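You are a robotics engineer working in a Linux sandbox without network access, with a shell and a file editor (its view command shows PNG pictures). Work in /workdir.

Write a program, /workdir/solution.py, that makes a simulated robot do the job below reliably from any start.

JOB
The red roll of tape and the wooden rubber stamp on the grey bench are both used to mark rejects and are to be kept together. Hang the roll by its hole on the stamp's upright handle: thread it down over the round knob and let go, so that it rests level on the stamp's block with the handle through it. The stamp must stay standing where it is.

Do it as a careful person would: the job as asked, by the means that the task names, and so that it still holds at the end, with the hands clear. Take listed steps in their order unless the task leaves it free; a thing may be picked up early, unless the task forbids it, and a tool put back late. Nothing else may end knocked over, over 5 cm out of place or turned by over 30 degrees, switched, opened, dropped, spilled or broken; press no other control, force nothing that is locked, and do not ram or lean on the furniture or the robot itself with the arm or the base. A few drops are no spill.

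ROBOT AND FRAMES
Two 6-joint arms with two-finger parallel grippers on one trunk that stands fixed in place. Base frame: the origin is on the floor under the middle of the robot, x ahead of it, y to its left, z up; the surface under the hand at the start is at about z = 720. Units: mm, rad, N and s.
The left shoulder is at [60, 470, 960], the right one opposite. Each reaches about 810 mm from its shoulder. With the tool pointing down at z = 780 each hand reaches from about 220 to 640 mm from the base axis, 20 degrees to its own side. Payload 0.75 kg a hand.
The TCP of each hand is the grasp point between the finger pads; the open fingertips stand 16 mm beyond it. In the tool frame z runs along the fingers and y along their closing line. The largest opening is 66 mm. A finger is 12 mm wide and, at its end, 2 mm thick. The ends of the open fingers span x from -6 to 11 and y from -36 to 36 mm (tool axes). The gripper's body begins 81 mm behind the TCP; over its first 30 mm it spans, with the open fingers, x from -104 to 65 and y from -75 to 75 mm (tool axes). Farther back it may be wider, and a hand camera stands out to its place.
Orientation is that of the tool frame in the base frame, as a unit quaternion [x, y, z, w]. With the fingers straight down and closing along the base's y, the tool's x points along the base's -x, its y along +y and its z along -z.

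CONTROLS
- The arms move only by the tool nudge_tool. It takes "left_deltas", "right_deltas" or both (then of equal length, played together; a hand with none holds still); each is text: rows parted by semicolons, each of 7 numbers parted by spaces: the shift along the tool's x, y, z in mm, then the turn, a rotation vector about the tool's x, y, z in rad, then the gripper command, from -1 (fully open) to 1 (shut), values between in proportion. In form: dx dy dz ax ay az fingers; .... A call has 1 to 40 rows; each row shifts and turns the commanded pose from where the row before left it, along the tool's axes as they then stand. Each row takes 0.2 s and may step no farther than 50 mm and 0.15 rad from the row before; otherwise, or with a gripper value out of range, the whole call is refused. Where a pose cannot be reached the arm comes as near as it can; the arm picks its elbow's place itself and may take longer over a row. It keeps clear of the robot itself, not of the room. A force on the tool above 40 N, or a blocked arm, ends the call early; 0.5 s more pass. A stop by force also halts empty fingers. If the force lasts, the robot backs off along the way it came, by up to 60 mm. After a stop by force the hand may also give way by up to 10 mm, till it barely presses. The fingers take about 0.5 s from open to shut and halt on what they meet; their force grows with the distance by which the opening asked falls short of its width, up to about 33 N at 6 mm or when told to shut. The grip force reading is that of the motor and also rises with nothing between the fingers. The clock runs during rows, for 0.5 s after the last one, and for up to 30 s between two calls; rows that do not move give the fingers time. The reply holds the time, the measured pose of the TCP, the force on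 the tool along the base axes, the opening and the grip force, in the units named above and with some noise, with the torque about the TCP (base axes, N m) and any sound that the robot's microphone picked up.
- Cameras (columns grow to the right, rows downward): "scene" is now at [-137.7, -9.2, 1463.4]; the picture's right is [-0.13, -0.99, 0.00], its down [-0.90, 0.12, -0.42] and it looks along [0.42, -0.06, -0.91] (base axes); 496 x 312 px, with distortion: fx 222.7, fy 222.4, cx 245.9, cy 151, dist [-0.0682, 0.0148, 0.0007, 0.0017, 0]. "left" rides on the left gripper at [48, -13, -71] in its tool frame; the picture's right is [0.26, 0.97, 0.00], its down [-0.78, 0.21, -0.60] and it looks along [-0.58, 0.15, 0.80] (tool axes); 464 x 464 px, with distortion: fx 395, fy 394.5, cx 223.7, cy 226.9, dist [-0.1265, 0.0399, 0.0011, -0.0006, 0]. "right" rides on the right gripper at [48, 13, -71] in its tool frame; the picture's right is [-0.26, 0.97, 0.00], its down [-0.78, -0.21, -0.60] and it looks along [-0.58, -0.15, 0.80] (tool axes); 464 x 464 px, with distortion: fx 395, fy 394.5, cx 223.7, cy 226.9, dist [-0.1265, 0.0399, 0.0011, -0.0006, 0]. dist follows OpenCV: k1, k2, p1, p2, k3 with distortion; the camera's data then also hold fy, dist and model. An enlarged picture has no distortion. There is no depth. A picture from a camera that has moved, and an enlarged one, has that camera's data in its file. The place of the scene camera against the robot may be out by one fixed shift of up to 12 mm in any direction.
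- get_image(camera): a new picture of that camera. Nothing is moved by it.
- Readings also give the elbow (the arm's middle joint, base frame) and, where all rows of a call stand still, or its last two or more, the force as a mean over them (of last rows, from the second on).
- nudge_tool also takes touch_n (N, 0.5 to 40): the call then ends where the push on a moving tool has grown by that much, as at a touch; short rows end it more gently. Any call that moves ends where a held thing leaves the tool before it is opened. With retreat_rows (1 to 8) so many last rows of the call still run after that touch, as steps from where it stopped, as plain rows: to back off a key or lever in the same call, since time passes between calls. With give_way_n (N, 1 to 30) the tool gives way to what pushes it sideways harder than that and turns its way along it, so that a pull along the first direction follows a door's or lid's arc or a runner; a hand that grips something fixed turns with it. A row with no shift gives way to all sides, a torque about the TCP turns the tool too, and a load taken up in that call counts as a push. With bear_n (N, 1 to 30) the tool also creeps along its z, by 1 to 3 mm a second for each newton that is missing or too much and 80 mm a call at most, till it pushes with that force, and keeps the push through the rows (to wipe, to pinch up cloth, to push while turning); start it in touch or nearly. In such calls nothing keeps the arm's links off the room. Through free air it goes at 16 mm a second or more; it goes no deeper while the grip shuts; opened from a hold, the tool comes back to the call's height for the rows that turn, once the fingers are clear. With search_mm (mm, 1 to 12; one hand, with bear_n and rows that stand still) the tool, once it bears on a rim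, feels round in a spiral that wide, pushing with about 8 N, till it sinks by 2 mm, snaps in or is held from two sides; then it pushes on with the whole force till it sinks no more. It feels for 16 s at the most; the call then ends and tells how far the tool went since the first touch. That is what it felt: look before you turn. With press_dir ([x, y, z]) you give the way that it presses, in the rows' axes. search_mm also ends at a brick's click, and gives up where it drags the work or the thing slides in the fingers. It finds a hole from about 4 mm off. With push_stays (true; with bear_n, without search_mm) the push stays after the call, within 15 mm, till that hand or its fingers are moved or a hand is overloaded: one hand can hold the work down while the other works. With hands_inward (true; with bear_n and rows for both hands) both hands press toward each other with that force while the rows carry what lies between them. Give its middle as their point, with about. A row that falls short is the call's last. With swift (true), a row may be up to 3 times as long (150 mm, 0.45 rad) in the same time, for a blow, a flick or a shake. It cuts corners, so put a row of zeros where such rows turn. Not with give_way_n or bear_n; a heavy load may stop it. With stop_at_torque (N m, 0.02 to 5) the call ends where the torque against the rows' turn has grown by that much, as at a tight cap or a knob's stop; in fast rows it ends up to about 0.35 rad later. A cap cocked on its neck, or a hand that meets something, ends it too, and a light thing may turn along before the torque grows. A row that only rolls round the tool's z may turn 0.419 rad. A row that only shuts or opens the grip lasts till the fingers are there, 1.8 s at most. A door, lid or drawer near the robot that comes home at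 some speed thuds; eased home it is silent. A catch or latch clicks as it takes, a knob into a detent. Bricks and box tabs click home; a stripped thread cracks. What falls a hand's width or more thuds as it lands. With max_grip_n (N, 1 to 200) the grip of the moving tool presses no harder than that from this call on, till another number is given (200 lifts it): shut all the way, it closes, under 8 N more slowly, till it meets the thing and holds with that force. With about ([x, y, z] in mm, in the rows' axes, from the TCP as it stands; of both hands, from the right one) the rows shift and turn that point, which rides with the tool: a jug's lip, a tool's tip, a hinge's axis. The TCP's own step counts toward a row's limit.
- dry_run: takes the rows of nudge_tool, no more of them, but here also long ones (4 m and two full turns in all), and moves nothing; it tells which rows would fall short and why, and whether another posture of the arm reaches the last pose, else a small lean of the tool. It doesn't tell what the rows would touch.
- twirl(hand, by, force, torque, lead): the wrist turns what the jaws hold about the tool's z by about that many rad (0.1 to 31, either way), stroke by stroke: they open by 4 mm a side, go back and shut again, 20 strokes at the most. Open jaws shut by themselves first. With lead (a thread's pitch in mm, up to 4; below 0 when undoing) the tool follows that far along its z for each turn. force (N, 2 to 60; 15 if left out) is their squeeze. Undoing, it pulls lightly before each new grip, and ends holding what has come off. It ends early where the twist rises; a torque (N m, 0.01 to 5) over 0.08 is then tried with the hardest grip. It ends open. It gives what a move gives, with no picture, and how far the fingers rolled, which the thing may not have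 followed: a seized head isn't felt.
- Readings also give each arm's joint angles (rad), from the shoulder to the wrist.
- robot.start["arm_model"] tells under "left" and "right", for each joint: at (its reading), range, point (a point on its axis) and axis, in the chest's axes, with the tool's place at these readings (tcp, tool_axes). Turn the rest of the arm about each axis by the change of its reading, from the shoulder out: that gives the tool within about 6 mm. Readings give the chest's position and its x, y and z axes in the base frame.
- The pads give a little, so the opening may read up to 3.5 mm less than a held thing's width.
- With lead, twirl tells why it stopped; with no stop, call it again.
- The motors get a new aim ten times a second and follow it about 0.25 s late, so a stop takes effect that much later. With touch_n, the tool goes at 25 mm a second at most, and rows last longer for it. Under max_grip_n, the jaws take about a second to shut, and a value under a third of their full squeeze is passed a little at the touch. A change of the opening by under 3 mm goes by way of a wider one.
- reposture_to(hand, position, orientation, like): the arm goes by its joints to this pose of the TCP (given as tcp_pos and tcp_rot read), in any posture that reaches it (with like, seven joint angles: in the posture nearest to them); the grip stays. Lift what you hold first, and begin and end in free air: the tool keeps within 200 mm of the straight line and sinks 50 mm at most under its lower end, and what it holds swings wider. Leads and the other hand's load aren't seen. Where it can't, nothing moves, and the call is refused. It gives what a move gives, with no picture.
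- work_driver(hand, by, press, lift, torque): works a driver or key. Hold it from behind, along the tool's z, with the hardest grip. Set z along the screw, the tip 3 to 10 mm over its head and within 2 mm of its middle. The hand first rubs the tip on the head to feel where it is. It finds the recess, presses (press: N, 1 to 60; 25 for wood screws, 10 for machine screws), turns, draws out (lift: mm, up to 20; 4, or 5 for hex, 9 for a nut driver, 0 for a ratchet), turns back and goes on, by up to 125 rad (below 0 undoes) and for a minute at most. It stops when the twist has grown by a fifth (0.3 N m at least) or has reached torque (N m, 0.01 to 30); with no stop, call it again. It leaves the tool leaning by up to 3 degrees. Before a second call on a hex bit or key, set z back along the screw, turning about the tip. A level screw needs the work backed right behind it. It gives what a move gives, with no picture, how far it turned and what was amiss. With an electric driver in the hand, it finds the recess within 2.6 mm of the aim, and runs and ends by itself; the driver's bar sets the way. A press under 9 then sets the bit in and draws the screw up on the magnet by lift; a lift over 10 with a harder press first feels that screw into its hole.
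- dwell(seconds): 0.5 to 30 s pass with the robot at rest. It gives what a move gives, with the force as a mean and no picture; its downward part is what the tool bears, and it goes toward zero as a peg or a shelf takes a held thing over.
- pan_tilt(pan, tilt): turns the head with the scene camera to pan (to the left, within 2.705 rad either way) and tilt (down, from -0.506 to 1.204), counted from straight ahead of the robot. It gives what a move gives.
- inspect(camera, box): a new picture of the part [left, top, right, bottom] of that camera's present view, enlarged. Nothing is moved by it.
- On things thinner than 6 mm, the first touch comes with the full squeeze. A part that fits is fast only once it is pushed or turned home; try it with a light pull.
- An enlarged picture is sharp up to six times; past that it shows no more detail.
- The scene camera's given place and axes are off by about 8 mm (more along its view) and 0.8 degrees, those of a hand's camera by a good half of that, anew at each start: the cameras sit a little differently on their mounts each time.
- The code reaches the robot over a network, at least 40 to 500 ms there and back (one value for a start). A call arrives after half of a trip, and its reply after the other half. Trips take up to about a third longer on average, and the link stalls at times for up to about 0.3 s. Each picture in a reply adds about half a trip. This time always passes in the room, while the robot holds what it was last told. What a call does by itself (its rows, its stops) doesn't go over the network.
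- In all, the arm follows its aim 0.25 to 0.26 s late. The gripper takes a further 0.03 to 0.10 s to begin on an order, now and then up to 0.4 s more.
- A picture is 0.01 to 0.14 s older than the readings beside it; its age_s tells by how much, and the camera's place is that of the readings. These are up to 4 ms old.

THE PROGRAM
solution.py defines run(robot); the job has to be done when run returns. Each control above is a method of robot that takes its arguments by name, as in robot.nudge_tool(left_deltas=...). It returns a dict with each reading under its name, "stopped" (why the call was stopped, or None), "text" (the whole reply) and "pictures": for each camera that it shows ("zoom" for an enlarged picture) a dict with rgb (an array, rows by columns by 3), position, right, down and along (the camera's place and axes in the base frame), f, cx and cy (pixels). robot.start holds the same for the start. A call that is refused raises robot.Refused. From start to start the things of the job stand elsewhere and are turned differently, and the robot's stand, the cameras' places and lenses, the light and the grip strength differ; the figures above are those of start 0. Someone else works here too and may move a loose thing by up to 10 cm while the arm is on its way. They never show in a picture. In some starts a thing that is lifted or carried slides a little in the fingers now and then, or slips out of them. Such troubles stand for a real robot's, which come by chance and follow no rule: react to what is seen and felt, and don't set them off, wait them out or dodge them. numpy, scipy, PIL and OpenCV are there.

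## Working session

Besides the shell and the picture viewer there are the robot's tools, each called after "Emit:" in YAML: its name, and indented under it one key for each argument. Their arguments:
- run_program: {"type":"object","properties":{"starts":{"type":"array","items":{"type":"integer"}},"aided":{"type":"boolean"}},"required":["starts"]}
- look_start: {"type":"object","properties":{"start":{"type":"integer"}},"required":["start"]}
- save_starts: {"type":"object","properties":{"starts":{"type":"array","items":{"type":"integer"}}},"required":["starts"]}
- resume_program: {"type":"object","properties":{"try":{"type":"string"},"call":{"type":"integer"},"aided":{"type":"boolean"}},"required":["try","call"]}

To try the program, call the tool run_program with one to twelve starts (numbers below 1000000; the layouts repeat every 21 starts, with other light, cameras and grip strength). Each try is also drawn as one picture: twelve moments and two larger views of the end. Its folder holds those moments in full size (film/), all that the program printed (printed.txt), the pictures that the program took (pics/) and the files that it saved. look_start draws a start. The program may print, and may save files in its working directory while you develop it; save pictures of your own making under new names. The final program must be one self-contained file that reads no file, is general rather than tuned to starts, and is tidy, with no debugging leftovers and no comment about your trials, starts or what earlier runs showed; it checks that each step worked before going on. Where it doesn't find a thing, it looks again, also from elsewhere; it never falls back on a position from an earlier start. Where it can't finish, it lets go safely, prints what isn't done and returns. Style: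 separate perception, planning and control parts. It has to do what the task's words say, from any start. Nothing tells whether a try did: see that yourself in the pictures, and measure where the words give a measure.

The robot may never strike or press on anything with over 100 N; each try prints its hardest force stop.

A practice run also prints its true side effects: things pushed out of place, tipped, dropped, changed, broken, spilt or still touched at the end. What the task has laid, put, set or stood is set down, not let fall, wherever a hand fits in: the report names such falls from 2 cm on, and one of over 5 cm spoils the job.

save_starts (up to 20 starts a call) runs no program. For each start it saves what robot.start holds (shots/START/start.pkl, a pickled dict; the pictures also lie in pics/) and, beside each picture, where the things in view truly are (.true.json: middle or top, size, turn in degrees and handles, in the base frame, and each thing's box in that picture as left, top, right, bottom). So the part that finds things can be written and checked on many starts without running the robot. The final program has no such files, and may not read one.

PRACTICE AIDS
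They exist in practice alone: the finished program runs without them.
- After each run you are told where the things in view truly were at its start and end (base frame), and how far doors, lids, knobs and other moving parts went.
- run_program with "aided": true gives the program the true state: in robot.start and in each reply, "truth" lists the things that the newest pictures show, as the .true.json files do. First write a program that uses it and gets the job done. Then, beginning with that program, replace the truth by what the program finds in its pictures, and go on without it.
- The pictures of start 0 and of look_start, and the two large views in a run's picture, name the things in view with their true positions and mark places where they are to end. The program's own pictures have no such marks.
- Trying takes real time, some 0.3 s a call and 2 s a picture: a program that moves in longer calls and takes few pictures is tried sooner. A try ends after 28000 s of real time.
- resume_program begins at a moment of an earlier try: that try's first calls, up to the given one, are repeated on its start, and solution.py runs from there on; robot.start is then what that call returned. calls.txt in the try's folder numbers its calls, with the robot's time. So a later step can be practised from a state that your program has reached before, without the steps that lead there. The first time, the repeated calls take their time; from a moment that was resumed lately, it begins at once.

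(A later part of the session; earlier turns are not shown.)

Emit:
run_program:
  starts: [300,301,302,303,304,305,306,307,308,309,310]

```text
start 300: the program ran to its end; ended at 85 s after 53 calls; force stops 0; side effects: none; picture: runs/052_start300/film.png
truly, at the start (base frame, mm): roll of marking tape middle [387.0, -22.0, 729.0], turned -63.0 degrees; rubber stamp middle [288.0, 145.0, 759.0], turned -73.0 degrees; lid middle [621.0, 260.0, 930.0], turned -70.0 degrees; small white cup middle [521.0, 100.0, 759.0], turned -90.0 degrees; water bottle middle [621.0, 260.0, 826.0], turned -70.0 degrees; aluminium plate middle [511.0, 370.0, 721.0], turned -96.0 degrees; battery pack middle [561.0, 0.0, 731.0], turned -80.0 degrees; test button middle [492.0, -290.0, 772.0], slid to -0.0 (shut 0.0, open 4.0); circuit board middle [521.0, -120.0, 729.0], turned -86.0 degrees; aluminium plate middle [611.0, 390.0, 721.0], turned -82.0 degrees; flash button middle [492.0, -340.0, 772.0], slid to -0.0 (shut 0.0, open 4.0); inspect button middle [550.0, 520.0, 787.0], slid to -0.0 (shut 0.0, open 4.0)
truly, at the end (base frame, mm): roll of marking tape middle [292.0, 144.0, 746.0], turned 168.0 degrees; rubber stamp middle [288.0, 145.0, 759.0], turned -72.0 degrees; flash button middle [492.0, -340.0, 772.0], slid to -0.0 (shut 0.0, open 4.0); test button middle [492.0, -290.0, 772.0], slid to -0.0 (shut 0.0, open 4.0); tester lid clamp middle [571.0, -468.0, 817.0], turned to 90.0 degrees (shut 0.0, open 90.0); lid middle [621.0, 260.0, 930.0], turned -70.0 degrees; aluminium plate middle [511.0, 370.0, 721.0], turned -96.0 degrees; tester lid middle [628.0, -370.0, 800.0], turned to -0.0 degrees (shut 0.0, open 100.0); water bottle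 middle [621.0, 260.0, 826.0], turned -70.0 degrees; sprung pin bed middle [630.0, -370.0, 768.0], slid to -0.0 (shut 0.0, open 1.0); reset button middle [630.0, 495.0, 787.0], slid to -0.0 (shut 0.0, open 4.0); aluminium plate middle [611.0, 390.0, 721.0], turned -82.0 degrees; small white cup middle [521.0, 100.0, 759.0], turned -90.0 degrees; circuit board middle [521.0, -120.0, 729.0], turned -86.0 degrees; hex key middle [596.0, -160.0, 722.0], turned -85.0 degrees; main switch middle [550.0, 700.0, 791.0], turned to 0.0 degrees (shut 0.0, open 90.0)
truly, parts that move: test button slides from 0 (shut) to 4 (open) mm: -0 at the start, -0 to -0 on the way, -0 at the end; flash button slides from 0 (shut) to 4 (open) mm: -0 at the start, -0 to -0 on the way, -0 at the end; inspect button slides from 0 (shut) to 4 (open) mm: -0 at the start, -0 to -0 on the way, -0 at the end; engrave button slides from 0 (shut) to 4 (open) mm: -0 at the start, -0 to -0 on the way, -0 at the end; main switch turns from 0 (shut) to 90 (open) degrees: 0 at the start, 0 to 0 on the way, 0 at the end; tester lid clamp turns from 0 (shut) to 90 (open) degrees: 90 at the start, 90 to 90 on the way, 90 at the end; tester lid turns from 0 (shut) to 100 (open) degrees: -0 at the start, -0 to -0 on the way, -0 at the end; sprung pin bed slides from 0 (shut) to 1 (open) mm: -0 at the start, -0 to -0 on the way, -0 at the end
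Done: the roll rests level on the stamp's block, with the handle through it.

start 301: the program ran to its end; ended at 119 s after 76 calls; force stops 0; side effects: none; picture: runs/052_start301/film.png
truly, at the start (base frame, mm): roll of marking tape middle [317.0, -187.0, 729.0], turned 126.0 degrees; rubber stamp middle [273.0, 80.0, 759.0], turned 1.0 degrees; lid middle [538.0, 210.0, 930.0], turned -70.0 degrees; small white cup middle [438.0, 50.0, 759.0], turned -90.0 degrees; water bottle middle [538.0, 210.0, 826.0], turned -70.0 degrees; battery pack middle [478.0, -50.0, 731.0], turned -80.0 degrees; test button middle [492.0, -340.0, 772.0], slid to -0.0 (shut 0.0, open 4.0); circuit board middle [438.0, -170.0, 729.0], turned -86.0 degrees; flash button middle [492.0, -390.0, 772.0], slid to -0.0 (shut 0.0, open 4.0); hex key middle [513.0, -210.0, 722.0], turned -85.0 degrees; battery pack middle [608.0, 15.0, 731.0], turned -95.0 degrees; aluminium plate middle [428.0, 320.0, 721.0], turned -96.0 degrees; aluminium plate middle [528.0, 340.0, 721.0], turned -82.0 degrees; tester lid middle [628.0, -420.0, 800.0], turned to -0.0 degrees (shut 0.0, open 100.0); circuit board middle [678.0, 100.0, 729.0], turned 3.0 degrees; kitchen scale tare button middle [662.0, 235.0, 739.0], slid to -0.0 (shut 0.0, open 2.0)
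truly, at the end (base frame, mm): roll of marking tape middle [277.0, 80.0, 746.0], turned -177.0 degrees; rubber stamp middle [273.0, 81.0, 759.0], turned 1.0 degrees; flash button middle [492.0, -390.0, 772.0], slid to -0.0 (shut 0.0, open 4.0); test button middle [492.0, -340.0, 772.0], slid to -0.0 (shut 0.0, open 4.0); lid middle [538.0, 210.0, 930.0], turned -70.0 degrees; aluminium plate middle [428.0, 320.0, 721.0], turned -96.0 degrees; inspect button middle [550.0, 470.0, 787.0], slid to -0.0 (shut 0.0, open 4.0); water bottle middle [538.0, 210.0, 826.0], turned -70.0 degrees; tester lid clamp middle [571.0, -518.0, 817.0], turned to 90.0 degrees (shut 0.0, open 90.0); aluminium plate middle [528.0, 340.0, 721.0], turned -82.0 degrees; engrave button middle [550.0, 550.0, 787.0], slid to -0.0 (shut 0.0, open 4.0); circuit board middle [438.0, -170.0, 729.0], turned -86.0 degrees; hex key middle [513.0, -210.0, 722.0], turned -85.0 degrees; tester lid middle [628.0, -420.0, 800.0], turned to -0.0 degrees (shut 0.0, open 100.0); reset button middle [630.0, 445.0, 787.0], slid to -0.0 (shut 0.0, open 4.0); sprung pin bed middle [630.0, -420.0, 768.0], slid to -0.0 (shut 0.0, open 1.0)
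truly, parts that move: test button slides from 0 (shut) to 4 (open) mm: -0 at the start, -0 to -0 on the way, -0 at the end; flash button slides from 0 (shut) to 4 (open) mm: -0 at the start, -0 to -0 on the way, -0 at the end; tester lid turns from 0 (shut) to 100 (open) degrees: -0 at the start, -0 to -0 on the way, -0 at the end; kitchen scale tare button slides from 0 (shut) to 2 (open) mm: -0 at the start, -0 to -0 on the way, -0 at the end; inspect button slides from 0 (shut) to 4 (open) mm: -0 at the start, -0 to -0 on the way, -0 at the end; tester lid clamp turns from 0 (shut) to 90 (open) degrees: 90 at the start, 90 to 90 on the way, 90 at the end; sprung pin bed slides from 0 (shut) to 1 (open) mm: -0 at the start, -0 to -0 on the way, -0 at the end; engrave button slides from 0 (shut) to 4 (open) mm: -0 at the start, -0 to -0 on the way, -0 at the end
Setback: the roll has moved.
Done: the roll rests level on the stamp's block, with the handle through it.

start 302: the program ran to its end; ended at 171 s after 115 calls; force stops 0; side effects: none; picture: runs/052_start302/film.png
truly, at the start (base frame, mm): roll of marking tape middle [248.0, -205.0, 729.0], turned -162.0 degrees; rubber stamp middle [333.0, 123.0, 759.0], turned 61.0 degrees; lid middle [543.0, 210.0, 930.0], turned -70.0 degrees; small white cup middle [443.0, 50.0, 759.0], turned -90.0 degrees; water bottle middle [543.0, 210.0, 826.0], turned -70.0 degrees; test button middle [492.0, -340.0, 772.0], slid to -0.0 (shut 0.0, open 4.0); circuit board middle [443.0, -170.0, 729.0], turned -86.0 degrees; flash button middle [492.0, -390.0, 772.0], slid to -0.0 (shut 0.0, open 4.0); battery pack middle [483.0, -50.0, 731.0], turned -80.0 degrees; aluminium plate middle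 [433.0, 320.0, 721.0], turned -96.0 degrees; hex key middle [518.0, -210.0, 722.0], turned -85.0 degrees; battery pack middle [613.0, 15.0, 731.0], turned -95.0 degrees; aluminium plate middle [533.0, 340.0, 721.0], turned -82.0 degrees; tester lid middle [628.0, -420.0, 800.0], turned to -0.0 degrees (shut 0.0, open 100.0); tester lid clamp middle [571.0, -518.0, 817.0], turned to 90.0 degrees (shut 0.0, open 90.0); sprung pin bed middle [630.0, -420.0, 768.0], slid to -0.0 (shut 0.0, open 1.0)
truly, at the end (base frame, mm): roll of marking tape middle [335.0, 123.0, 746.0], turned 52.0 degrees; rubber stamp middle [333.0, 123.0, 759.0], turned 60.0 degrees; lid middle [543.0, 210.0, 930.0], turned -70.0 degrees; flash button middle [492.0, -390.0, 772.0], slid to -0.0 (shut 0.0, open 4.0); test button middle [492.0, -340.0, 772.0], slid to -0.0 (shut 0.0, open 4.0); aluminium plate middle [433.0, 320.0, 721.0], turned -96.0 degrees; inspect button middle [550.0, 470.0, 787.0], slid to -0.0 (shut 0.0, open 4.0); water bottle middle [543.0, 210.0, 826.0], turned -70.0 degrees; tester lid clamp middle [571.0, -518.0, 817.0], turned to 90.0 degrees (shut 0.0, open 90.0); aluminium plate middle [533.0, 340.0, 721.0], turned -82.0 degrees; engrave button middle [550.0, 550.0, 787.0], slid to -0.0 (shut 0.0, open 4.0); circuit board middle [443.0, -170.0, 729.0], turned -86.0 degrees; tester lid middle [628.0, -420.0, 800.0], turned to -0.0 degrees (shut 0.0, open 100.0); hex key middle [518.0, -210.0, 722.0], turned -85.0 degrees; reset button middle [630.0, 445.0, 787.0], slid to -0.0 (shut 0.0, open 4.0); sprung pin bed middle [630.0, -420.0, 768.0], slid to -0.0 (shut 0.0, open 1.0)
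truly, parts that move: test button slides from 0 (shut) to 4 (open) mm: -0 at the start, -0 to -0 on the way, -0 at the end; flash button slides from 0 (shut) to 4 (open) mm: -0 at the start, -0 to -0 on the way, -0 at the end; tester lid turns from 0 (shut) to 100 (open) degrees: -0 at the start, -0 to -0 on the way, -0 at the end; tester lid clamp turns from 0 (shut) to 90 (open) degrees: 90 at the start, 90 to 90 on the way, 90 at the end; sprung pin bed slides from 0 (shut) to 1 (open) mm: -0 at the start, -0 to -0 on the way, -0 at the end; inspect button slides from 0 (shut) to 4 (open) mm: -0 at the start, -0 to -0 on the way, -0 at the end; engrave button slides from 0 (shut) to 4 (open) mm: -0 at the start, -0 to -0 on the way, -0 at the end; reset button slides from 0 (shut) to 4 (open) mm: -0 at the start, -0 to -0 on the way, -0 at the end
Setback: the roll has moved.
Done: the roll rests level on the stamp's block, with the handle through it.

start 303: the program ran to its end; ended at 138 s after 89 calls; force stops 0; side effects: none; picture: runs/052_start303/film.png
truly, at the start (base frame, mm): roll of marking tape middle [303.0, -152.0, 729.0], turned -114.0 degrees; rubber stamp middle [404.0, 98.0, 759.0], turned 49.0 degrees; small white cup middle [572.0, 50.0, 759.0], turned -90.0 degrees; lid middle [672.0, 210.0, 930.0], turned -70.0 degrees; test button middle [542.0, -340.0, 772.0], slid to -0.0 (shut 0.0, open 4.0)
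truly, at the end (base frame, mm): roll of marking tape middle [402.0, 100.0, 746.0], turned -125.0 degrees; rubber stamp middle [404.0, 98.0, 759.0], turned 49.0 degrees; flash button middle [542.0, -390.0, 772.0], slid to -0.0 (shut 0.0, open 4.0); test button middle [542.0, -340.0, 772.0], slid to -0.0 (shut 0.0, open 4.0); inspect button middle [600.0, 470.0, 787.0], slid to -0.0 (shut 0.0, open 4.0); aluminium plate middle [562.0, 320.0, 721.0], turned -96.0 degrees; tester lid clamp middle [621.0, -518.0, 817.0], turned to 90.0 degrees (shut 0.0, open 90.0); lid middle [672.0, 210.0, 930.0], turned -70.0 degrees; tester lid middle [678.0, -420.0, 800.0], turned to -0.0 degrees (shut 0.0, open 100.0); reset button middle [680.0, 445.0, 787.0], slid to -0.0 (shut 0.0, open 4.0); circuit board middle [572.0, -170.0, 729.0], turned -86.0 degrees; water bottle middle [672.0, 210.0, 826.0], turned -70.0 degrees; sprung pin bed middle [680.0, -420.0, 768.0], slid to -0.0 (shut 0.0, open 1.0); aluminium plate middle [662.0, 340.0, 721.0], turned -82.0 degrees; hex key middle [647.0, -210.0, 722.0], turned -85.0 degrees
truly, parts that move: test button slides from 0 (shut) to 4 (open) mm: -0 at the start, -0 to -0 on the way, -0 at the end; inspect button slides from 0 (shut) to 4 (open) mm: -0 at the start, -0 to -0 on the way, -0 at the end; engrave button slides from 0 (shut) to 4 (open) mm: -0 at the start, -0 to -0 on the way, -0 at the end; main switch turns from 0 (shut) to 90 (open) degrees: 0 at the start, 0 to 0 on the way, 0 at the end; flash button slides from 0 (shut) to 4 (open) mm: -0 at the start, -0 to -0 on the way, -0 at the end; tester lid clamp turns from 0 (shut) to 90 (open) degrees: 90 at the start, 90 to 90 on the way, 90 at the end; tester lid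 turns from 0 (shut) to 100 (open) degrees: -0 at the start, -0 to -0 on the way, -0 at the end; sprung pin bed slides from 0 (shut) to 1 (open) mm: -0 at the start, -0 to -0 on the way, -0 at the end
Done: the roll rests level on the stamp's block, with the handle through it.

start 304: the program ran to its end; ended at 113 s after 74 calls; force stops 0; side effects: none; picture: runs/052_start304/film.png
truly, at the start (base frame, mm): roll of marking tape middle [329.0, -176.0, 729.0], turned 140.0 degrees; rubber stamp middle [273.0, 81.0, 759.0], turned -124.0 degrees; small white cup middle [522.0, 100.0, 759.0], turned -90.0 degrees; test button middle [492.0, -290.0, 772.0], slid to -0.0 (shut 0.0, open 4.0); flash button middle [492.0, -340.0, 772.0], slid to -0.0 (shut 0.0, open 4.0); lid middle [622.0, 260.0, 930.0], turned -70.0 degrees; battery pack middle [562.0, 0.0, 731.0], turned -80.0 degrees; water bottle middle [622.0, 260.0, 826.0], turned -70.0 degrees; circuit board middle [522.0, -120.0, 729.0], turned -86.0 degrees; tester lid clamp middle [571.0, -468.0, 817.0], turned to 90.0 degrees (shut 0.0, open 90.0); tester lid middle [628.0, -370.0, 800.0], turned to -0.0 degrees (shut 0.0, open 100.0); hex key middle [597.0, -160.0, 722.0], turned -85.0 degrees; sprung pin bed middle [630.0, -370.0, 768.0], slid to -0.0 (shut 0.0, open 1.0); aluminium plate middle [512.0, 370.0, 721.0], turned -96.0 degrees; battery pack middle [692.0, 65.0, 731.0], turned -95.0 degrees
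truly, at the end (base frame, mm): roll of marking tape middle [274.0, 84.0, 746.0], turned -151.0 degrees; rubber stamp middle [273.0, 81.0, 759.0], turned -124.0 degrees; flash button middle [492.0, -340.0, 772.0], slid to -0.0 (shut 0.0, open 4.0); test button middle [492.0, -290.0, 772.0], slid to -0.0 (shut 0.0, open 4.0); tester lid clamp middle [571.0, -468.0, 817.0], turned to 90.0 degrees (shut 0.0, open 90.0); lid middle [622.0, 260.0, 930.0], turned -70.0 degrees; aluminium plate middle [512.0, 370.0, 721.0], turned -96.0 degrees; tester lid middle [628.0, -370.0, 800.0], turned to -0.0 degrees (shut 0.0, open 100.0); water bottle middle [622.0, 260.0, 826.0], turned -70.0 degrees; sprung pin bed middle [630.0, -370.0, 768.0], slid to -0.0 (shut 0.0, open 1.0); reset button middle [630.0, 495.0, 787.0], slid to -0.0 (shut 0.0, open 4.0); aluminium plate middle [612.0, 390.0, 721.0], turned -82.0 degrees; circuit board middle [522.0, -120.0, 729.0], turned -86.0 degrees; small white cup middle [522.0, 100.0, 759.0], turned -90.0 degrees; hex key middle [597.0, -160.0, 722.0], turned -85.0 degrees; main switch middle [550.0, 700.0, 791.0], turned to 0.0 degrees (shut 0.0, open 90.0)
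truly, parts that move: test button slides from 0 (shut) to 4 (open) mm: -0 at the start, -0 to -0 on the way, -0 at the end; flash button slides from 0 (shut) to 4 (open) mm: -0 at the start, -0 to -0 on the way, -0 at the end; tester lid clamp turns from 0 (shut) to 90 (open) degrees: 90 at the start, 90 to 90 on the way, 90 at the end; tester lid turns from 0 (shut) to 100 (open) degrees: -0 at the start, -0 to -0 on the way, -0 at the end; sprung pin bed slides from 0 (shut) to 1 (open) mm: -0 at the start, -0 to -0 on the way, -0 at the end; inspect button slides from 0 (shut) to 4 (open) mm: -0 at the start, -0 to -0 on the way, -0 at the end; engrave button slides from 0 (shut) to 4 (open) mm: -0 at the start, -0 to -0 on the way, -0 at the end; reset button slides from 0 (shut) to 4 (open) mm: -0 at the start, -0 to -0 on the way, -0 at the end
Setback: the roll has moved.
Done: the roll rests level on the stamp's block, with the handle through it.

start 305: the program ran to its end; ended at 164 s after 110 calls; force stops 0; side effects: none; picture: runs/052_start305/film.png
truly, at the start (base frame, mm): roll of marking tape middle [316.0, -133.0, 729.0], turned -179.0 degrees; rubber stamp middle [435.0, 118.0, 759.0], turned -178.0 degrees; lid middle [657.0, 160.0, 930.0], turned -70.0 degrees; small white cup middle [557.0, 0.0, 759.0], turned -90.0 degrees; circuit board middle [557.0, -220.0, 729.0], turned -86.0 degrees
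truly, at the end (base frame, mm): roll of marking tape middle [436.0, 116.0, 746.0], turned 143.0 degrees; rubber stamp middle [435.0, 117.0, 759.0], turned -178.0 degrees; test button middle [542.0, -390.0, 772.0], slid to -0.0 (shut 0.0, open 4.0); flash button middle [542.0, -440.0, 772.0], slid to -0.0 (shut 0.0, open 4.0); inspect button middle [600.0, 420.0, 787.0], slid to -0.0 (shut 0.0, open 4.0); aluminium plate middle [547.0, 270.0, 721.0], turned -96.0 degrees; circuit board middle [557.0, -220.0, 729.0], turned -86.0 degrees; tester lid clamp middle [621.0, -568.0, 817.0], turned to 90.0 degrees (shut 0.0, open 90.0); lid middle [657.0, 160.0, 930.0], turned -70.0 degrees; main switch middle [600.0, 600.0, 791.0], turned to 0.0 degrees (shut 0.0, open 90.0); reset button middle [680.0, 395.0, 787.0], slid to -0.0 (shut 0.0, open 4.0); tester lid middle [678.0, -470.0, 800.0], turned to -0.0 degrees (shut 0.0, open 100.0); hex key middle [632.0, -260.0, 722.0], turned -85.0 degrees; aluminium plate middle [647.0, 290.0, 721.0], turned -82.0 degrees; sprung pin bed middle [680.0, -470.0, 768.0], slid to -0.0 (shut 0.0, open 1.0); water bottle middle [657.0, 160.0, 826.0], turned -70.0 degrees
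truly, parts that move: engrave button slides from 0 (shut) to 4 (open) mm: -0 at the start, -0 to -0 on the way, -0 at the end; main switch turns from 0 (shut) to 90 (open) degrees: 0 at the start, 0 to 0 on the way, 0 at the end; reset button slides from 0 (shut) to 4 (open) mm: -0 at the start, -0 to -0 on the way, -0 at the end; test button slides from 0 (shut) to 4 (open) mm: -0 at the start, -0 to -0 on the way, -0 at the end; flash button slides from 0 (shut) to 4 (open) mm: -0 at the start, -0 to -0 on the way, -0 at the end; tester lid clamp turns from 0 (shut) to 90 (open) degrees: 90 at the start, 90 to 90 on the way, 90 at the end; tester lid turns from 0 (shut) to 100 (open) degrees: -0 at the start, -0 to -0 on the way, -0 at the end; sprung pin bed slides from 0 (shut) to 1 (open) mm: -0 at the start, -0 to -0 on the way, -0 at the end
Setback: the roll has moved.
Done: the roll rests level on the stamp's block, with the handle through it.

start 306: the program ran to its end; ended at 69 s after 53 calls; force stops 0; side effects: none; picture: runs/052_start306/film.png
truly, at the start (base frame, mm): roll of marking tape middle [267.0, -228.0, 729.0], turned -167.0 degrees; rubber stamp middle [330.0, 3.0, 759.0], turned 143.0 degrees; small white cup middle [454.0, 0.0, 759.0], turned -90.0 degrees; lid middle [554.0, 160.0, 930.0], turned -70.0 degrees; battery pack middle [494.0, -100.0, 731.0], turned -80.0 degrees; water bottle middle [554.0, 160.0, 826.0], turned -70.0 degrees; test button middle [442.0, -390.0, 772.0], slid to -0.0 (shut 0.0, open 4.0); circuit board middle [454.0, -220.0, 729.0], turned -86.0 degrees; flash button middle [442.0, -440.0, 772.0], slid to -0.0 (shut 0.0, open 4.0); battery pack middle [624.0, -35.0, 731.0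], turned -95.0 degrees; aluminium plate middle [444.0, 270.0, 721.0], turned -96.0 degrees; hex key middle [529.0, -260.0, 722.0], turned -85.0 degrees; tester lid clamp middle [521.0, -568.0, 817.0], turned to 90.0 degrees (shut 0.0, open 90.0); tester lid middle [578.0, -470.0, 800.0], turned to -0.0 degrees (shut 0.0, open 100.0); circuit board middle [694.0, 50.0, 729.0], turned 3.0 degrees; aluminium plate middle [544.0, 290.0, 721.0], turned -82.0 degrees
truly, at the end (base frame, mm): roll of marking tape middle [330.0, 2.0, 746.0], turned 96.0 degrees; rubber stamp middle [330.0, 3.0, 759.0], turned 143.0 degrees; test button middle [442.0, -390.0, 772.0], slid to -0.0 (shut 0.0, open 4.0); flash button middle [442.0, -440.0, 772.0], slid to -0.0 (shut 0.0, open 4.0); inspect button middle [500.0, 420.0, 787.0], slid to -0.0 (shut 0.0, open 4.0); engrave button middle [500.0, 500.0, 787.0], slid to -0.0 (shut 0.0, open 4.0); aluminium plate middle [444.0, 270.0, 721.0], turned -96.0 degrees; lid middle [554.0, 160.0, 930.0], turned -70.0 degrees; reset button middle [580.0, 395.0, 787.0], slid to -0.0 (shut 0.0, open 4.0); circuit board middle [454.0, -220.0, 729.0], turned -86.0 degrees; tester lid clamp middle [521.0, -568.0, 817.0], turned to 90.0 degrees (shut 0.0, open 90.0); tester lid middle [578.0, -470.0, 800.0], turned to -0.0 degrees (shut 0.0, open 100.0); main switch middle [500.0, 600.0, 791.0], turned to 0.0 degrees (shut 0.0, open 90.0); hex key middle [529.0, -260.0, 722.0], turned -85.0 degrees; sprung pin bed middle [580.0, -470.0, 768.0], slid to -0.0 (shut 0.0, open 1.0); aluminium plate middle [544.0, 290.0, 721.0], turned -82.0 degrees
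truly, parts that move: test button slides from 0 (shut) to 4 (open) mm: -0 at the start, -0 to -0 on the way, -0 at the end; flash button slides from 0 (shut) to 4 (open) mm: -0 at the start, -0 to -0 on the way, -0 at the end; tester lid clamp turns from 0 (shut) to 90 (open) degrees: 90 at the start, 90 to 90 on the way, 90 at the end; tester lid turns from 0 (shut) to 100 (open) degrees: -0 at the start, -0 to -0 on the way, -0 at the end; sprung pin bed slides from 0 (shut) to 1 (open) mm: -0 at the start, -0 to -0 on the way, -0 at the end; inspect button slides from 0 (shut) to 4 (open) mm: -0 at the start, -0 to -0 on the way, -0 at the end; engrave button slides from 0 (shut) to 4 (open) mm: -0 at the start, -0 to -0 on the way, -0 at the end; reset button slides from 0 (shut) to 4 (open) mm: -0 at the start, -0 to -0 on the way, -0 at the end
Done: the roll rests level on the stamp's block, with the handle through it.

start 307: the program ran to its end; ended at 184 s after 120 calls; force stops 0; side effects: none; picture: runs/052_start307/film.png
truly, at the start (base frame, mm): roll of marking tape middle [461.0, -80.0, 729.0], turned 158.0 degrees; rubber stamp middle [414.0, 83.0, 759.0], turned 24.0 degrees; test button middle [642.0, -290.0, 772.0], slid to -0.0 (shut 0.0, open 4.0)
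truly, at the end (base frame, mm): roll of marking tape middle [417.0, 86.0, 746.0], turned 106.0 degrees; rubber stamp middle [414.0, 83.0, 759.0], turned 24.0 degrees; flash button middle [642.0, -340.0, 772.0], slid to -0.0 (shut 0.0, open 4.0); test button middle [642.0, -290.0, 772.0], slid to -0.0 (shut 0.0, open 4.0); aluminium plate middle [658.0, 370.0, 721.0], turned -96.0 degrees; tester lid clamp middle [721.0, -468.0, 817.0], turned to 90.0 degrees (shut 0.0, open 90.0); inspect button middle [700.0, 520.0, 787.0], slid to -0.0 (shut 0.0, open 4.0)
truly, parts that move: test button slides from 0 (shut) to 4 (open) mm: -0 at the start, -0 to -0 on the way, -0 at the end; inspect button slides from 0 (shut) to 4 (open) mm: -0 at the start, -0 to -0 on the way, -0 at the end; flash button slides from 0 (shut) to 4 (open) mm: -0 at the start, -0 to -0 on the way, -0 at the end; tester lid clamp turns from 0 (shut) to 90 (open) degrees: 90 at the start, 90 to 90 on the way, 90 at the end; tester lid turns from 0 (shut) to 100 (open) degrees: -0 at the start, -0 to -0 on the way, -0 at the end; sprung pin bed slides from 0 (shut) to 1 (open) mm: -0 at the start, -0 to -0 on the way, -0 at the end
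Setback: the right arm did not get there (stopped in row 1 (right hand): the held thing left the tool; the commanded pose is now the measured one).
Done: the roll rests level on the stamp's block, with the handle through it.

start 308: the program ran to its end; ended at 119 s after 74 calls; force stops 0; side effects: none; picture: runs/052_start308/film.png
truly, at the start (base frame, mm): roll of marking tape middle [337.0, -162.0, 729.0], turned 35.0 degrees; rubber stamp middle [381.0, -19.0, 759.0], turned 48.0 degrees; lid middle [615.0, 160.0, 930.0], turned -70.0 degrees; test button middle [492.0, -390.0, 772.0], slid to -0.0 (shut 0.0, open 4.0); flash button middle [492.0, -440.0, 772.0], slid to -0.0 (shut 0.0, open 4.0); small white cup middle [515.0, 0.0, 759.0], turned -90.0 degrees; circuit board middle [515.0, -220.0, 729.0], turned -86.0 degrees; water bottle middle [615.0, 160.0, 826.0], turned -70.0 degrees; hex key middle [590.0, -260.0, 722.0], turned -85.0 degrees; aluminium plate middle [505.0, 270.0, 721.0], turned -96.0 degrees; tester lid middle [628.0, -470.0, 800.0], turned to -0.0 degrees (shut 0.0, open 100.0); battery pack middle [555.0, -100.0, 731.0], turned -80.0 degrees; tester lid clamp middle [571.0, -568.0, 817.0], turned to 90.0 degrees (shut 0.0, open 90.0); sprung pin bed middle [630.0, -470.0, 768.0], slid to -0.0 (shut 0.0, open 1.0)
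truly, at the end (base frame, mm): roll of marking tape middle [384.0, -19.0, 746.0], turned 137.0 degrees; rubber stamp middle [381.0, -19.0, 759.0], turned 48.0 degrees; test button middle [492.0, -390.0, 772.0], slid to -0.0 (shut 0.0, open 4.0); flash button middle [492.0, -440.0, 772.0], slid to -0.0 (shut 0.0, open 4.0); inspect button middle [550.0, 420.0, 787.0], slid to -0.0 (shut 0.0, open 4.0); aluminium plate middle [505.0, 270.0, 721.0], turned -96.0 degrees; circuit board middle [515.0, -220.0, 729.0], turned -86.0 degrees; tester lid clamp middle [571.0, -568.0, 817.0], turned to 90.0 degrees (shut 0.0, open 90.0); reset button middle [630.0, 395.0, 787.0], slid to -0.0 (shut 0.0, open 4.0); lid middle [615.0, 160.0, 930.0], turned -70.0 degrees; tester lid middle [628.0, -470.0, 800.0], turned to -0.0 degrees (shut 0.0, open 100.0); hex key middle [590.0, -260.0, 722.0], turned -85.0 degrees; sprung pin bed middle [630.0, -470.0, 768.0], slid to -0.0 (shut 0.0, open 1.0); aluminium plate middle [605.0, 290.0, 721.0], turned -82.0 degrees; water bottle middle [615.0, 160.0, 826.0], turned -70.0 degrees; battery pack middle [555.0, -100.0, 731.0], turned -80.0 degrees
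truly, parts that move: test button slides from 0 (shut) to 4 (open) mm: -0 at the start, -0 to -0 on the way, -0 at the end; flash button slides from 0 (shut) to 4 (open) mm: -0 at the start, -0 to -0 on the way, -0 at the end; tester lid turns from 0 (shut) to 100 (open) degrees: -0 at the start, -0 to -0 on the way, -0 at the end; tester lid clamp turns from 0 (shut) to 90 (open) degrees: 90 at the start, 90 to 90 on the way, 90 at the end; sprung pin bed slides from 0 (shut) to 1 (open) mm: -0 at the start, -0 to -0 on the way, -0 at the end; inspect button slides from 0 (shut) to 4 (open) mm: -0 at the start, -0 to -0 on the way, -0 at the end; engrave button slides from 0 (shut) to 4 (open) mm: -0 at the start, -0 to -0 on the way, -0 at the end; reset button slides from 0 (shut) to 4 (open) mm: -0 at the start, -0 to -0 on the way, -0 at the end
Setback: the roll has moved.
Done: the roll rests level on the stamp's block, with the handle through it.

start 309: the program ran to its end; ended at 80 s after 53 calls; force stops 0; side effects: none; picture: runs/052_start309/film.png
truly, at the start (base frame, mm): roll of marking tape middle [287.0, -55.0, 729.0], turned -22.0 degrees; rubber stamp middle [397.0, 187.0, 759.0], turned 63.0 degrees; lid middle [603.0, 210.0, 930.0], turned -70.0 degrees; small white cup middle [503.0, 50.0, 759.0], turned -90.0 degrees; water bottle middle [603.0, 210.0, 826.0], turned -70.0 degrees; circuit board middle [503.0, -170.0, 729.0], turned -86.0 degrees; battery pack middle [543.0, -50.0, 731.0], turned -80.0 degrees; aluminium plate middle [493.0, 320.0, 721.0], turned -96.0 degrees
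truly, at the end (base frame, mm): roll of marking tape middle [396.0, 184.0, 746.0], turned 173.0 degrees; rubber stamp middle [397.0, 187.0, 759.0], turned 63.0 degrees; flash button middle [542.0, -390.0, 772.0], slid to -0.0 (shut 0.0, open 4.0); test button middle [542.0, -340.0, 772.0], slid to -0.0 (shut 0.0, open 4.0); aluminium plate middle [493.0, 320.0, 721.0], turned -96.0 degrees; lid middle [603.0, 210.0, 930.0], turned -70.0 degrees; inspect button middle [600.0, 470.0, 787.0], slid to -0.0 (shut 0.0, open 4.0); water bottle middle [603.0, 210.0, 826.0], turned -70.0 degrees; circuit board middle [503.0, -170.0, 729.0], turned -86.0 degrees; tester lid clamp middle [621.0, -518.0, 817.0], turned to 90.0 degrees (shut 0.0, open 90.0); aluminium plate middle [593.0, 340.0, 721.0], turned -82.0 degrees; hex key middle [578.0, -210.0, 722.0], turned -85.0 degrees; tester lid middle [678.0, -420.0, 800.0], turned to -0.0 degrees (shut 0.0, open 100.0); reset button middle [680.0, 445.0, 787.0], slid to -0.0 (shut 0.0, open 4.0); sprung pin bed middle [680.0, -420.0, 768.0], slid to -0.0 (shut 0.0, open 1.0); small white cup middle [503.0, 50.0, 759.0], turned -90.0 degrees
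truly, parts that move: inspect button slides from 0 (shut) to 4 (open) mm: -0 at the start, -0 to -0 on the way, -0 at the end; engrave button slides from 0 (shut) to 4 (open) mm: -0 at the start, -0 to -0 on the way, -0 at the end; reset button slides from 0 (shut) to 4 (open) mm: -0 at the start, -0 to -0 on the way, -0 at the end; main switch turns from 0 (shut) to 90 (open) degrees: 0 at the start, 0 to 0 on the way, 0 at the end; flash button slides from 0 (shut) to 4 (open) mm: -0 at the start, -0 to -0 on the way, -0 at the end; test button slides from 0 (shut) to 4 (open) mm: -0 at the start, -0 to -0 on the way, -0 at the end; tester lid clamp turns from 0 (shut) to 90 (open) degrees: 90 at the start, 90 to 90 on the way, 90 at the end; tester lid turns from 0 (shut) to 100 (open) degrees: -0 at the start, -0 to -0 on the way, -0 at the end
Done: the roll rests level on the stamp's block, with the handle through it.

start 310: the program ran to its end; ended at 164 s after 113 calls; force stops 0; side effects: none; picture: runs/052_start310/film.png
truly, at the start (base frame, mm): roll of marking tape middle [334.0, -87.0, 729.0], turned 16.0 degrees; rubber stamp middle [350.0, 140.0, 759.0], turned -36.0 degrees; circuit board middle [569.0, -170.0, 729.0], turned -86.0 degrees; small white cup middle [569.0, 50.0, 759.0], turned -90.0 degrees; lid middle [669.0, 210.0, 930.0], turned -70.0 degrees; test button middle [542.0, -340.0, 772.0], slid to -0.0 (shut 0.0, open 4.0); battery pack middle [609.0, -50.0, 731.0], turned -80.0 degrees; flash button middle [542.0, -390.0, 772.0], slid to -0.0 (shut 0.0, open 4.0); hex key middle [644.0, -210.0, 722.0], turned -85.0 degrees
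truly, at the end (base frame, mm): roll of marking tape middle [351.0, 142.0, 746.0], turned -48.0 degrees; rubber stamp middle [350.0, 140.0, 759.0], turned -37.0 degrees; flash button middle [542.0, -390.0, 772.0], slid to -0.0 (shut 0.0, open 4.0); test button middle [542.0, -340.0, 772.0], slid to -0.0 (shut 0.0, open 4.0); inspect button middle [600.0, 470.0, 787.0], slid to -0.0 (shut 0.0, open 4.0); aluminium plate middle [559.0, 320.0, 721.0], turned -96.0 degrees; tester lid clamp middle [621.0, -518.0, 817.0], turned to 90.0 degrees (shut 0.0, open 90.0); lid middle [669.0, 210.0, 930.0], turned -70.0 degrees; tester lid middle [678.0, -420.0, 800.0], turned to -0.0 degrees (shut 0.0, open 100.0); reset button middle [680.0, 445.0, 787.0], slid to -0.0 (shut 0.0, open 4.0); circuit board middle [569.0, -170.0, 729.0], turned -86.0 degrees; water bottle middle [669.0, 210.0, 826.0], turned -70.0 degrees; sprung pin bed middle [680.0, -420.0, 768.0], slid to -0.0 (shut 0.0, open 1.0); aluminium plate middle [659.0, 340.0, 721.0], turned -82.0 degrees; hex key middle [644.0, -210.0, 722.0], turned -85.0 degrees
truly, parts that move: test button slides from 0 (shut) to 4 (open) mm: -0 at the start, -0 to -0 on the way, -0 at the end; flash button slides from 0 (shut) to 4 (open) mm: -0 at the start, -0 to -0 on the way, -0 at the end; reset button slides from 0 (shut) to 4 (open) mm: -0 at the start, -0 to -0 on the way, -0 at the end; main switch turns from 0 (shut) to 90 (open) degrees: 0 at the start, 0 to 0 on the way, 0 at the end; tester lid clamp turns from 0 (shut) to 90 (open) degrees: 90 at the start, 90 to 90 on the way, 90 at the end; tester lid turns from 0 (shut) to 100 (open) degrees: -0 at the start, -0 to -0 on the way, -0 at the end; sprung pin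 bed slides from 0 (shut) to 1 (open) mm: -0 at the start, -0 to -0 on the way, -0 at the end; inspect button slides from 0 (shut) to 4 (open) mm: -0 at the start, -0 to -0 on the way, -0 at the end
Setback: the roll has moved.
Done: the roll rests level on the stamp's block, with the handle through it.
```

```bash
cd /workdir && md5sum solution.py dev/solution_run052.py && wc -l solution.py && ls runs | tail -15
```

```text
e51b21ac342f05c353d0d038a05b289f  solution.py
e51b21ac342f05c353d0d038a05b289f  dev/solution_run052.py
1207 solution.py
051_start1
051_start134
051_start15
051_start45
052_start300
052_start301
052_start302
052_start303
052_start304
052_start305
052_start306
052_start307
052_start308
052_start309
052_start310
```

View /workdir/runs/052_start307/film.png

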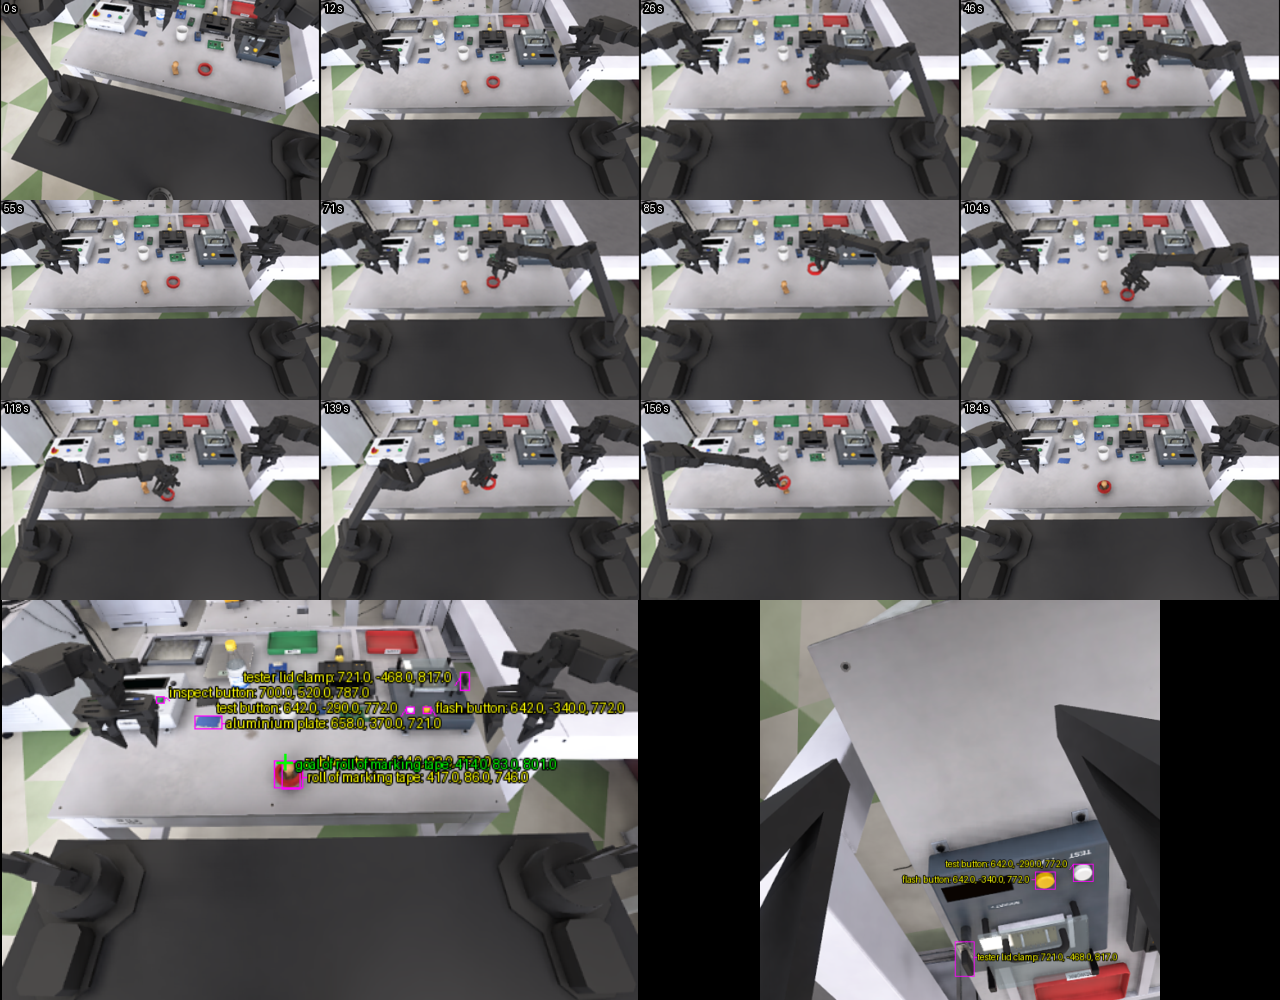

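```bash
cd /workdir && cat runs/052_start307/printed.txt; sed -n 1,70p runs/052_start307/calls.txt | cut -c1-220
```

```text
Setback: the right arm did not get there (stopped in row 1 (right hand): the held thing left the tool; the commanded pose is now the measured one).
Done: the roll rests level on the stamp's block, with the handle through it.
1 3.0 s nudge_tool
2 5.6 s nudge_tool
3 7.1 s pan_tilt
4 7.4 s get_image
5 8.0 s inspect
6 12.1 s pan_tilt
7 12.4 s get_image
8 12.9 s inspect
9 16.9 s nudge_tool
10 17.2 s get_image
11 19.2 s nudge_tool
12 21.4 s nudge_tool
13 23.1 s nudge_tool
14 23.4 s get_image
15 25.7 s nudge_tool
16 26.0 s get_image
17 28.1 s nudge_tool
18 28.4 s get_image
19 30.4 s nudge_tool
20 30.7 s get_image
21 32.6 s nudge_tool
22 32.9 s get_image
23 34.8 s nudge_tool
24 36.8 s nudge_tool
25 37.1 s get_image
26 38.6 s nudge_tool
27 40.0 s nudge_tool
28 41.5 s nudge_tool
29 43.3 s nudge_tool
30 45.8 s nudge_tool
31 47.6 s nudge_tool
32 49.5 s nudge_tool
33 53.3 s nudge_tool
34 54.6 s pan_tilt
35 55.0 s get_image
36 55.4 s inspect
37 57.5 s pan_tilt
38 57.9 s get_image
39 58.3 s inspect
40 62.4 s nudge_tool
41 62.7 s get_image
42 64.7 s nudge_tool
43 66.4 s nudge_tool
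44 68.0 s nudge_tool
45 68.4 s get_image
46 70.7 s nudge_tool
47 71.0 s get_image
48 73.1 s nudge_tool
49 73.5 s get_image
50 75.4 s nudge_tool
51 75.7 s get_image
52 77.5 s nudge_tool
53 77.8 s get_image
54 79.7 s nudge_tool
55 81.8 s nudge_tool
56 82.1 s get_image
57 85.2 s nudge_tool
58 87.4 s nudge_tool
59 87.7 s get_image
60 90.4 s nudge_tool
61 90.7 s get_image
62 92.9 s nudge_tool
63 93.2 s get_image
64 95.1 s nudge_tool
65 96.7 s nudge_tool
66 98.2 s nudge_tool
67 99.8 s nudge_tool
68 101.7 s nudge_tool
69 104.1 s nudge_tool
70 106.1 s nudge_tool
```

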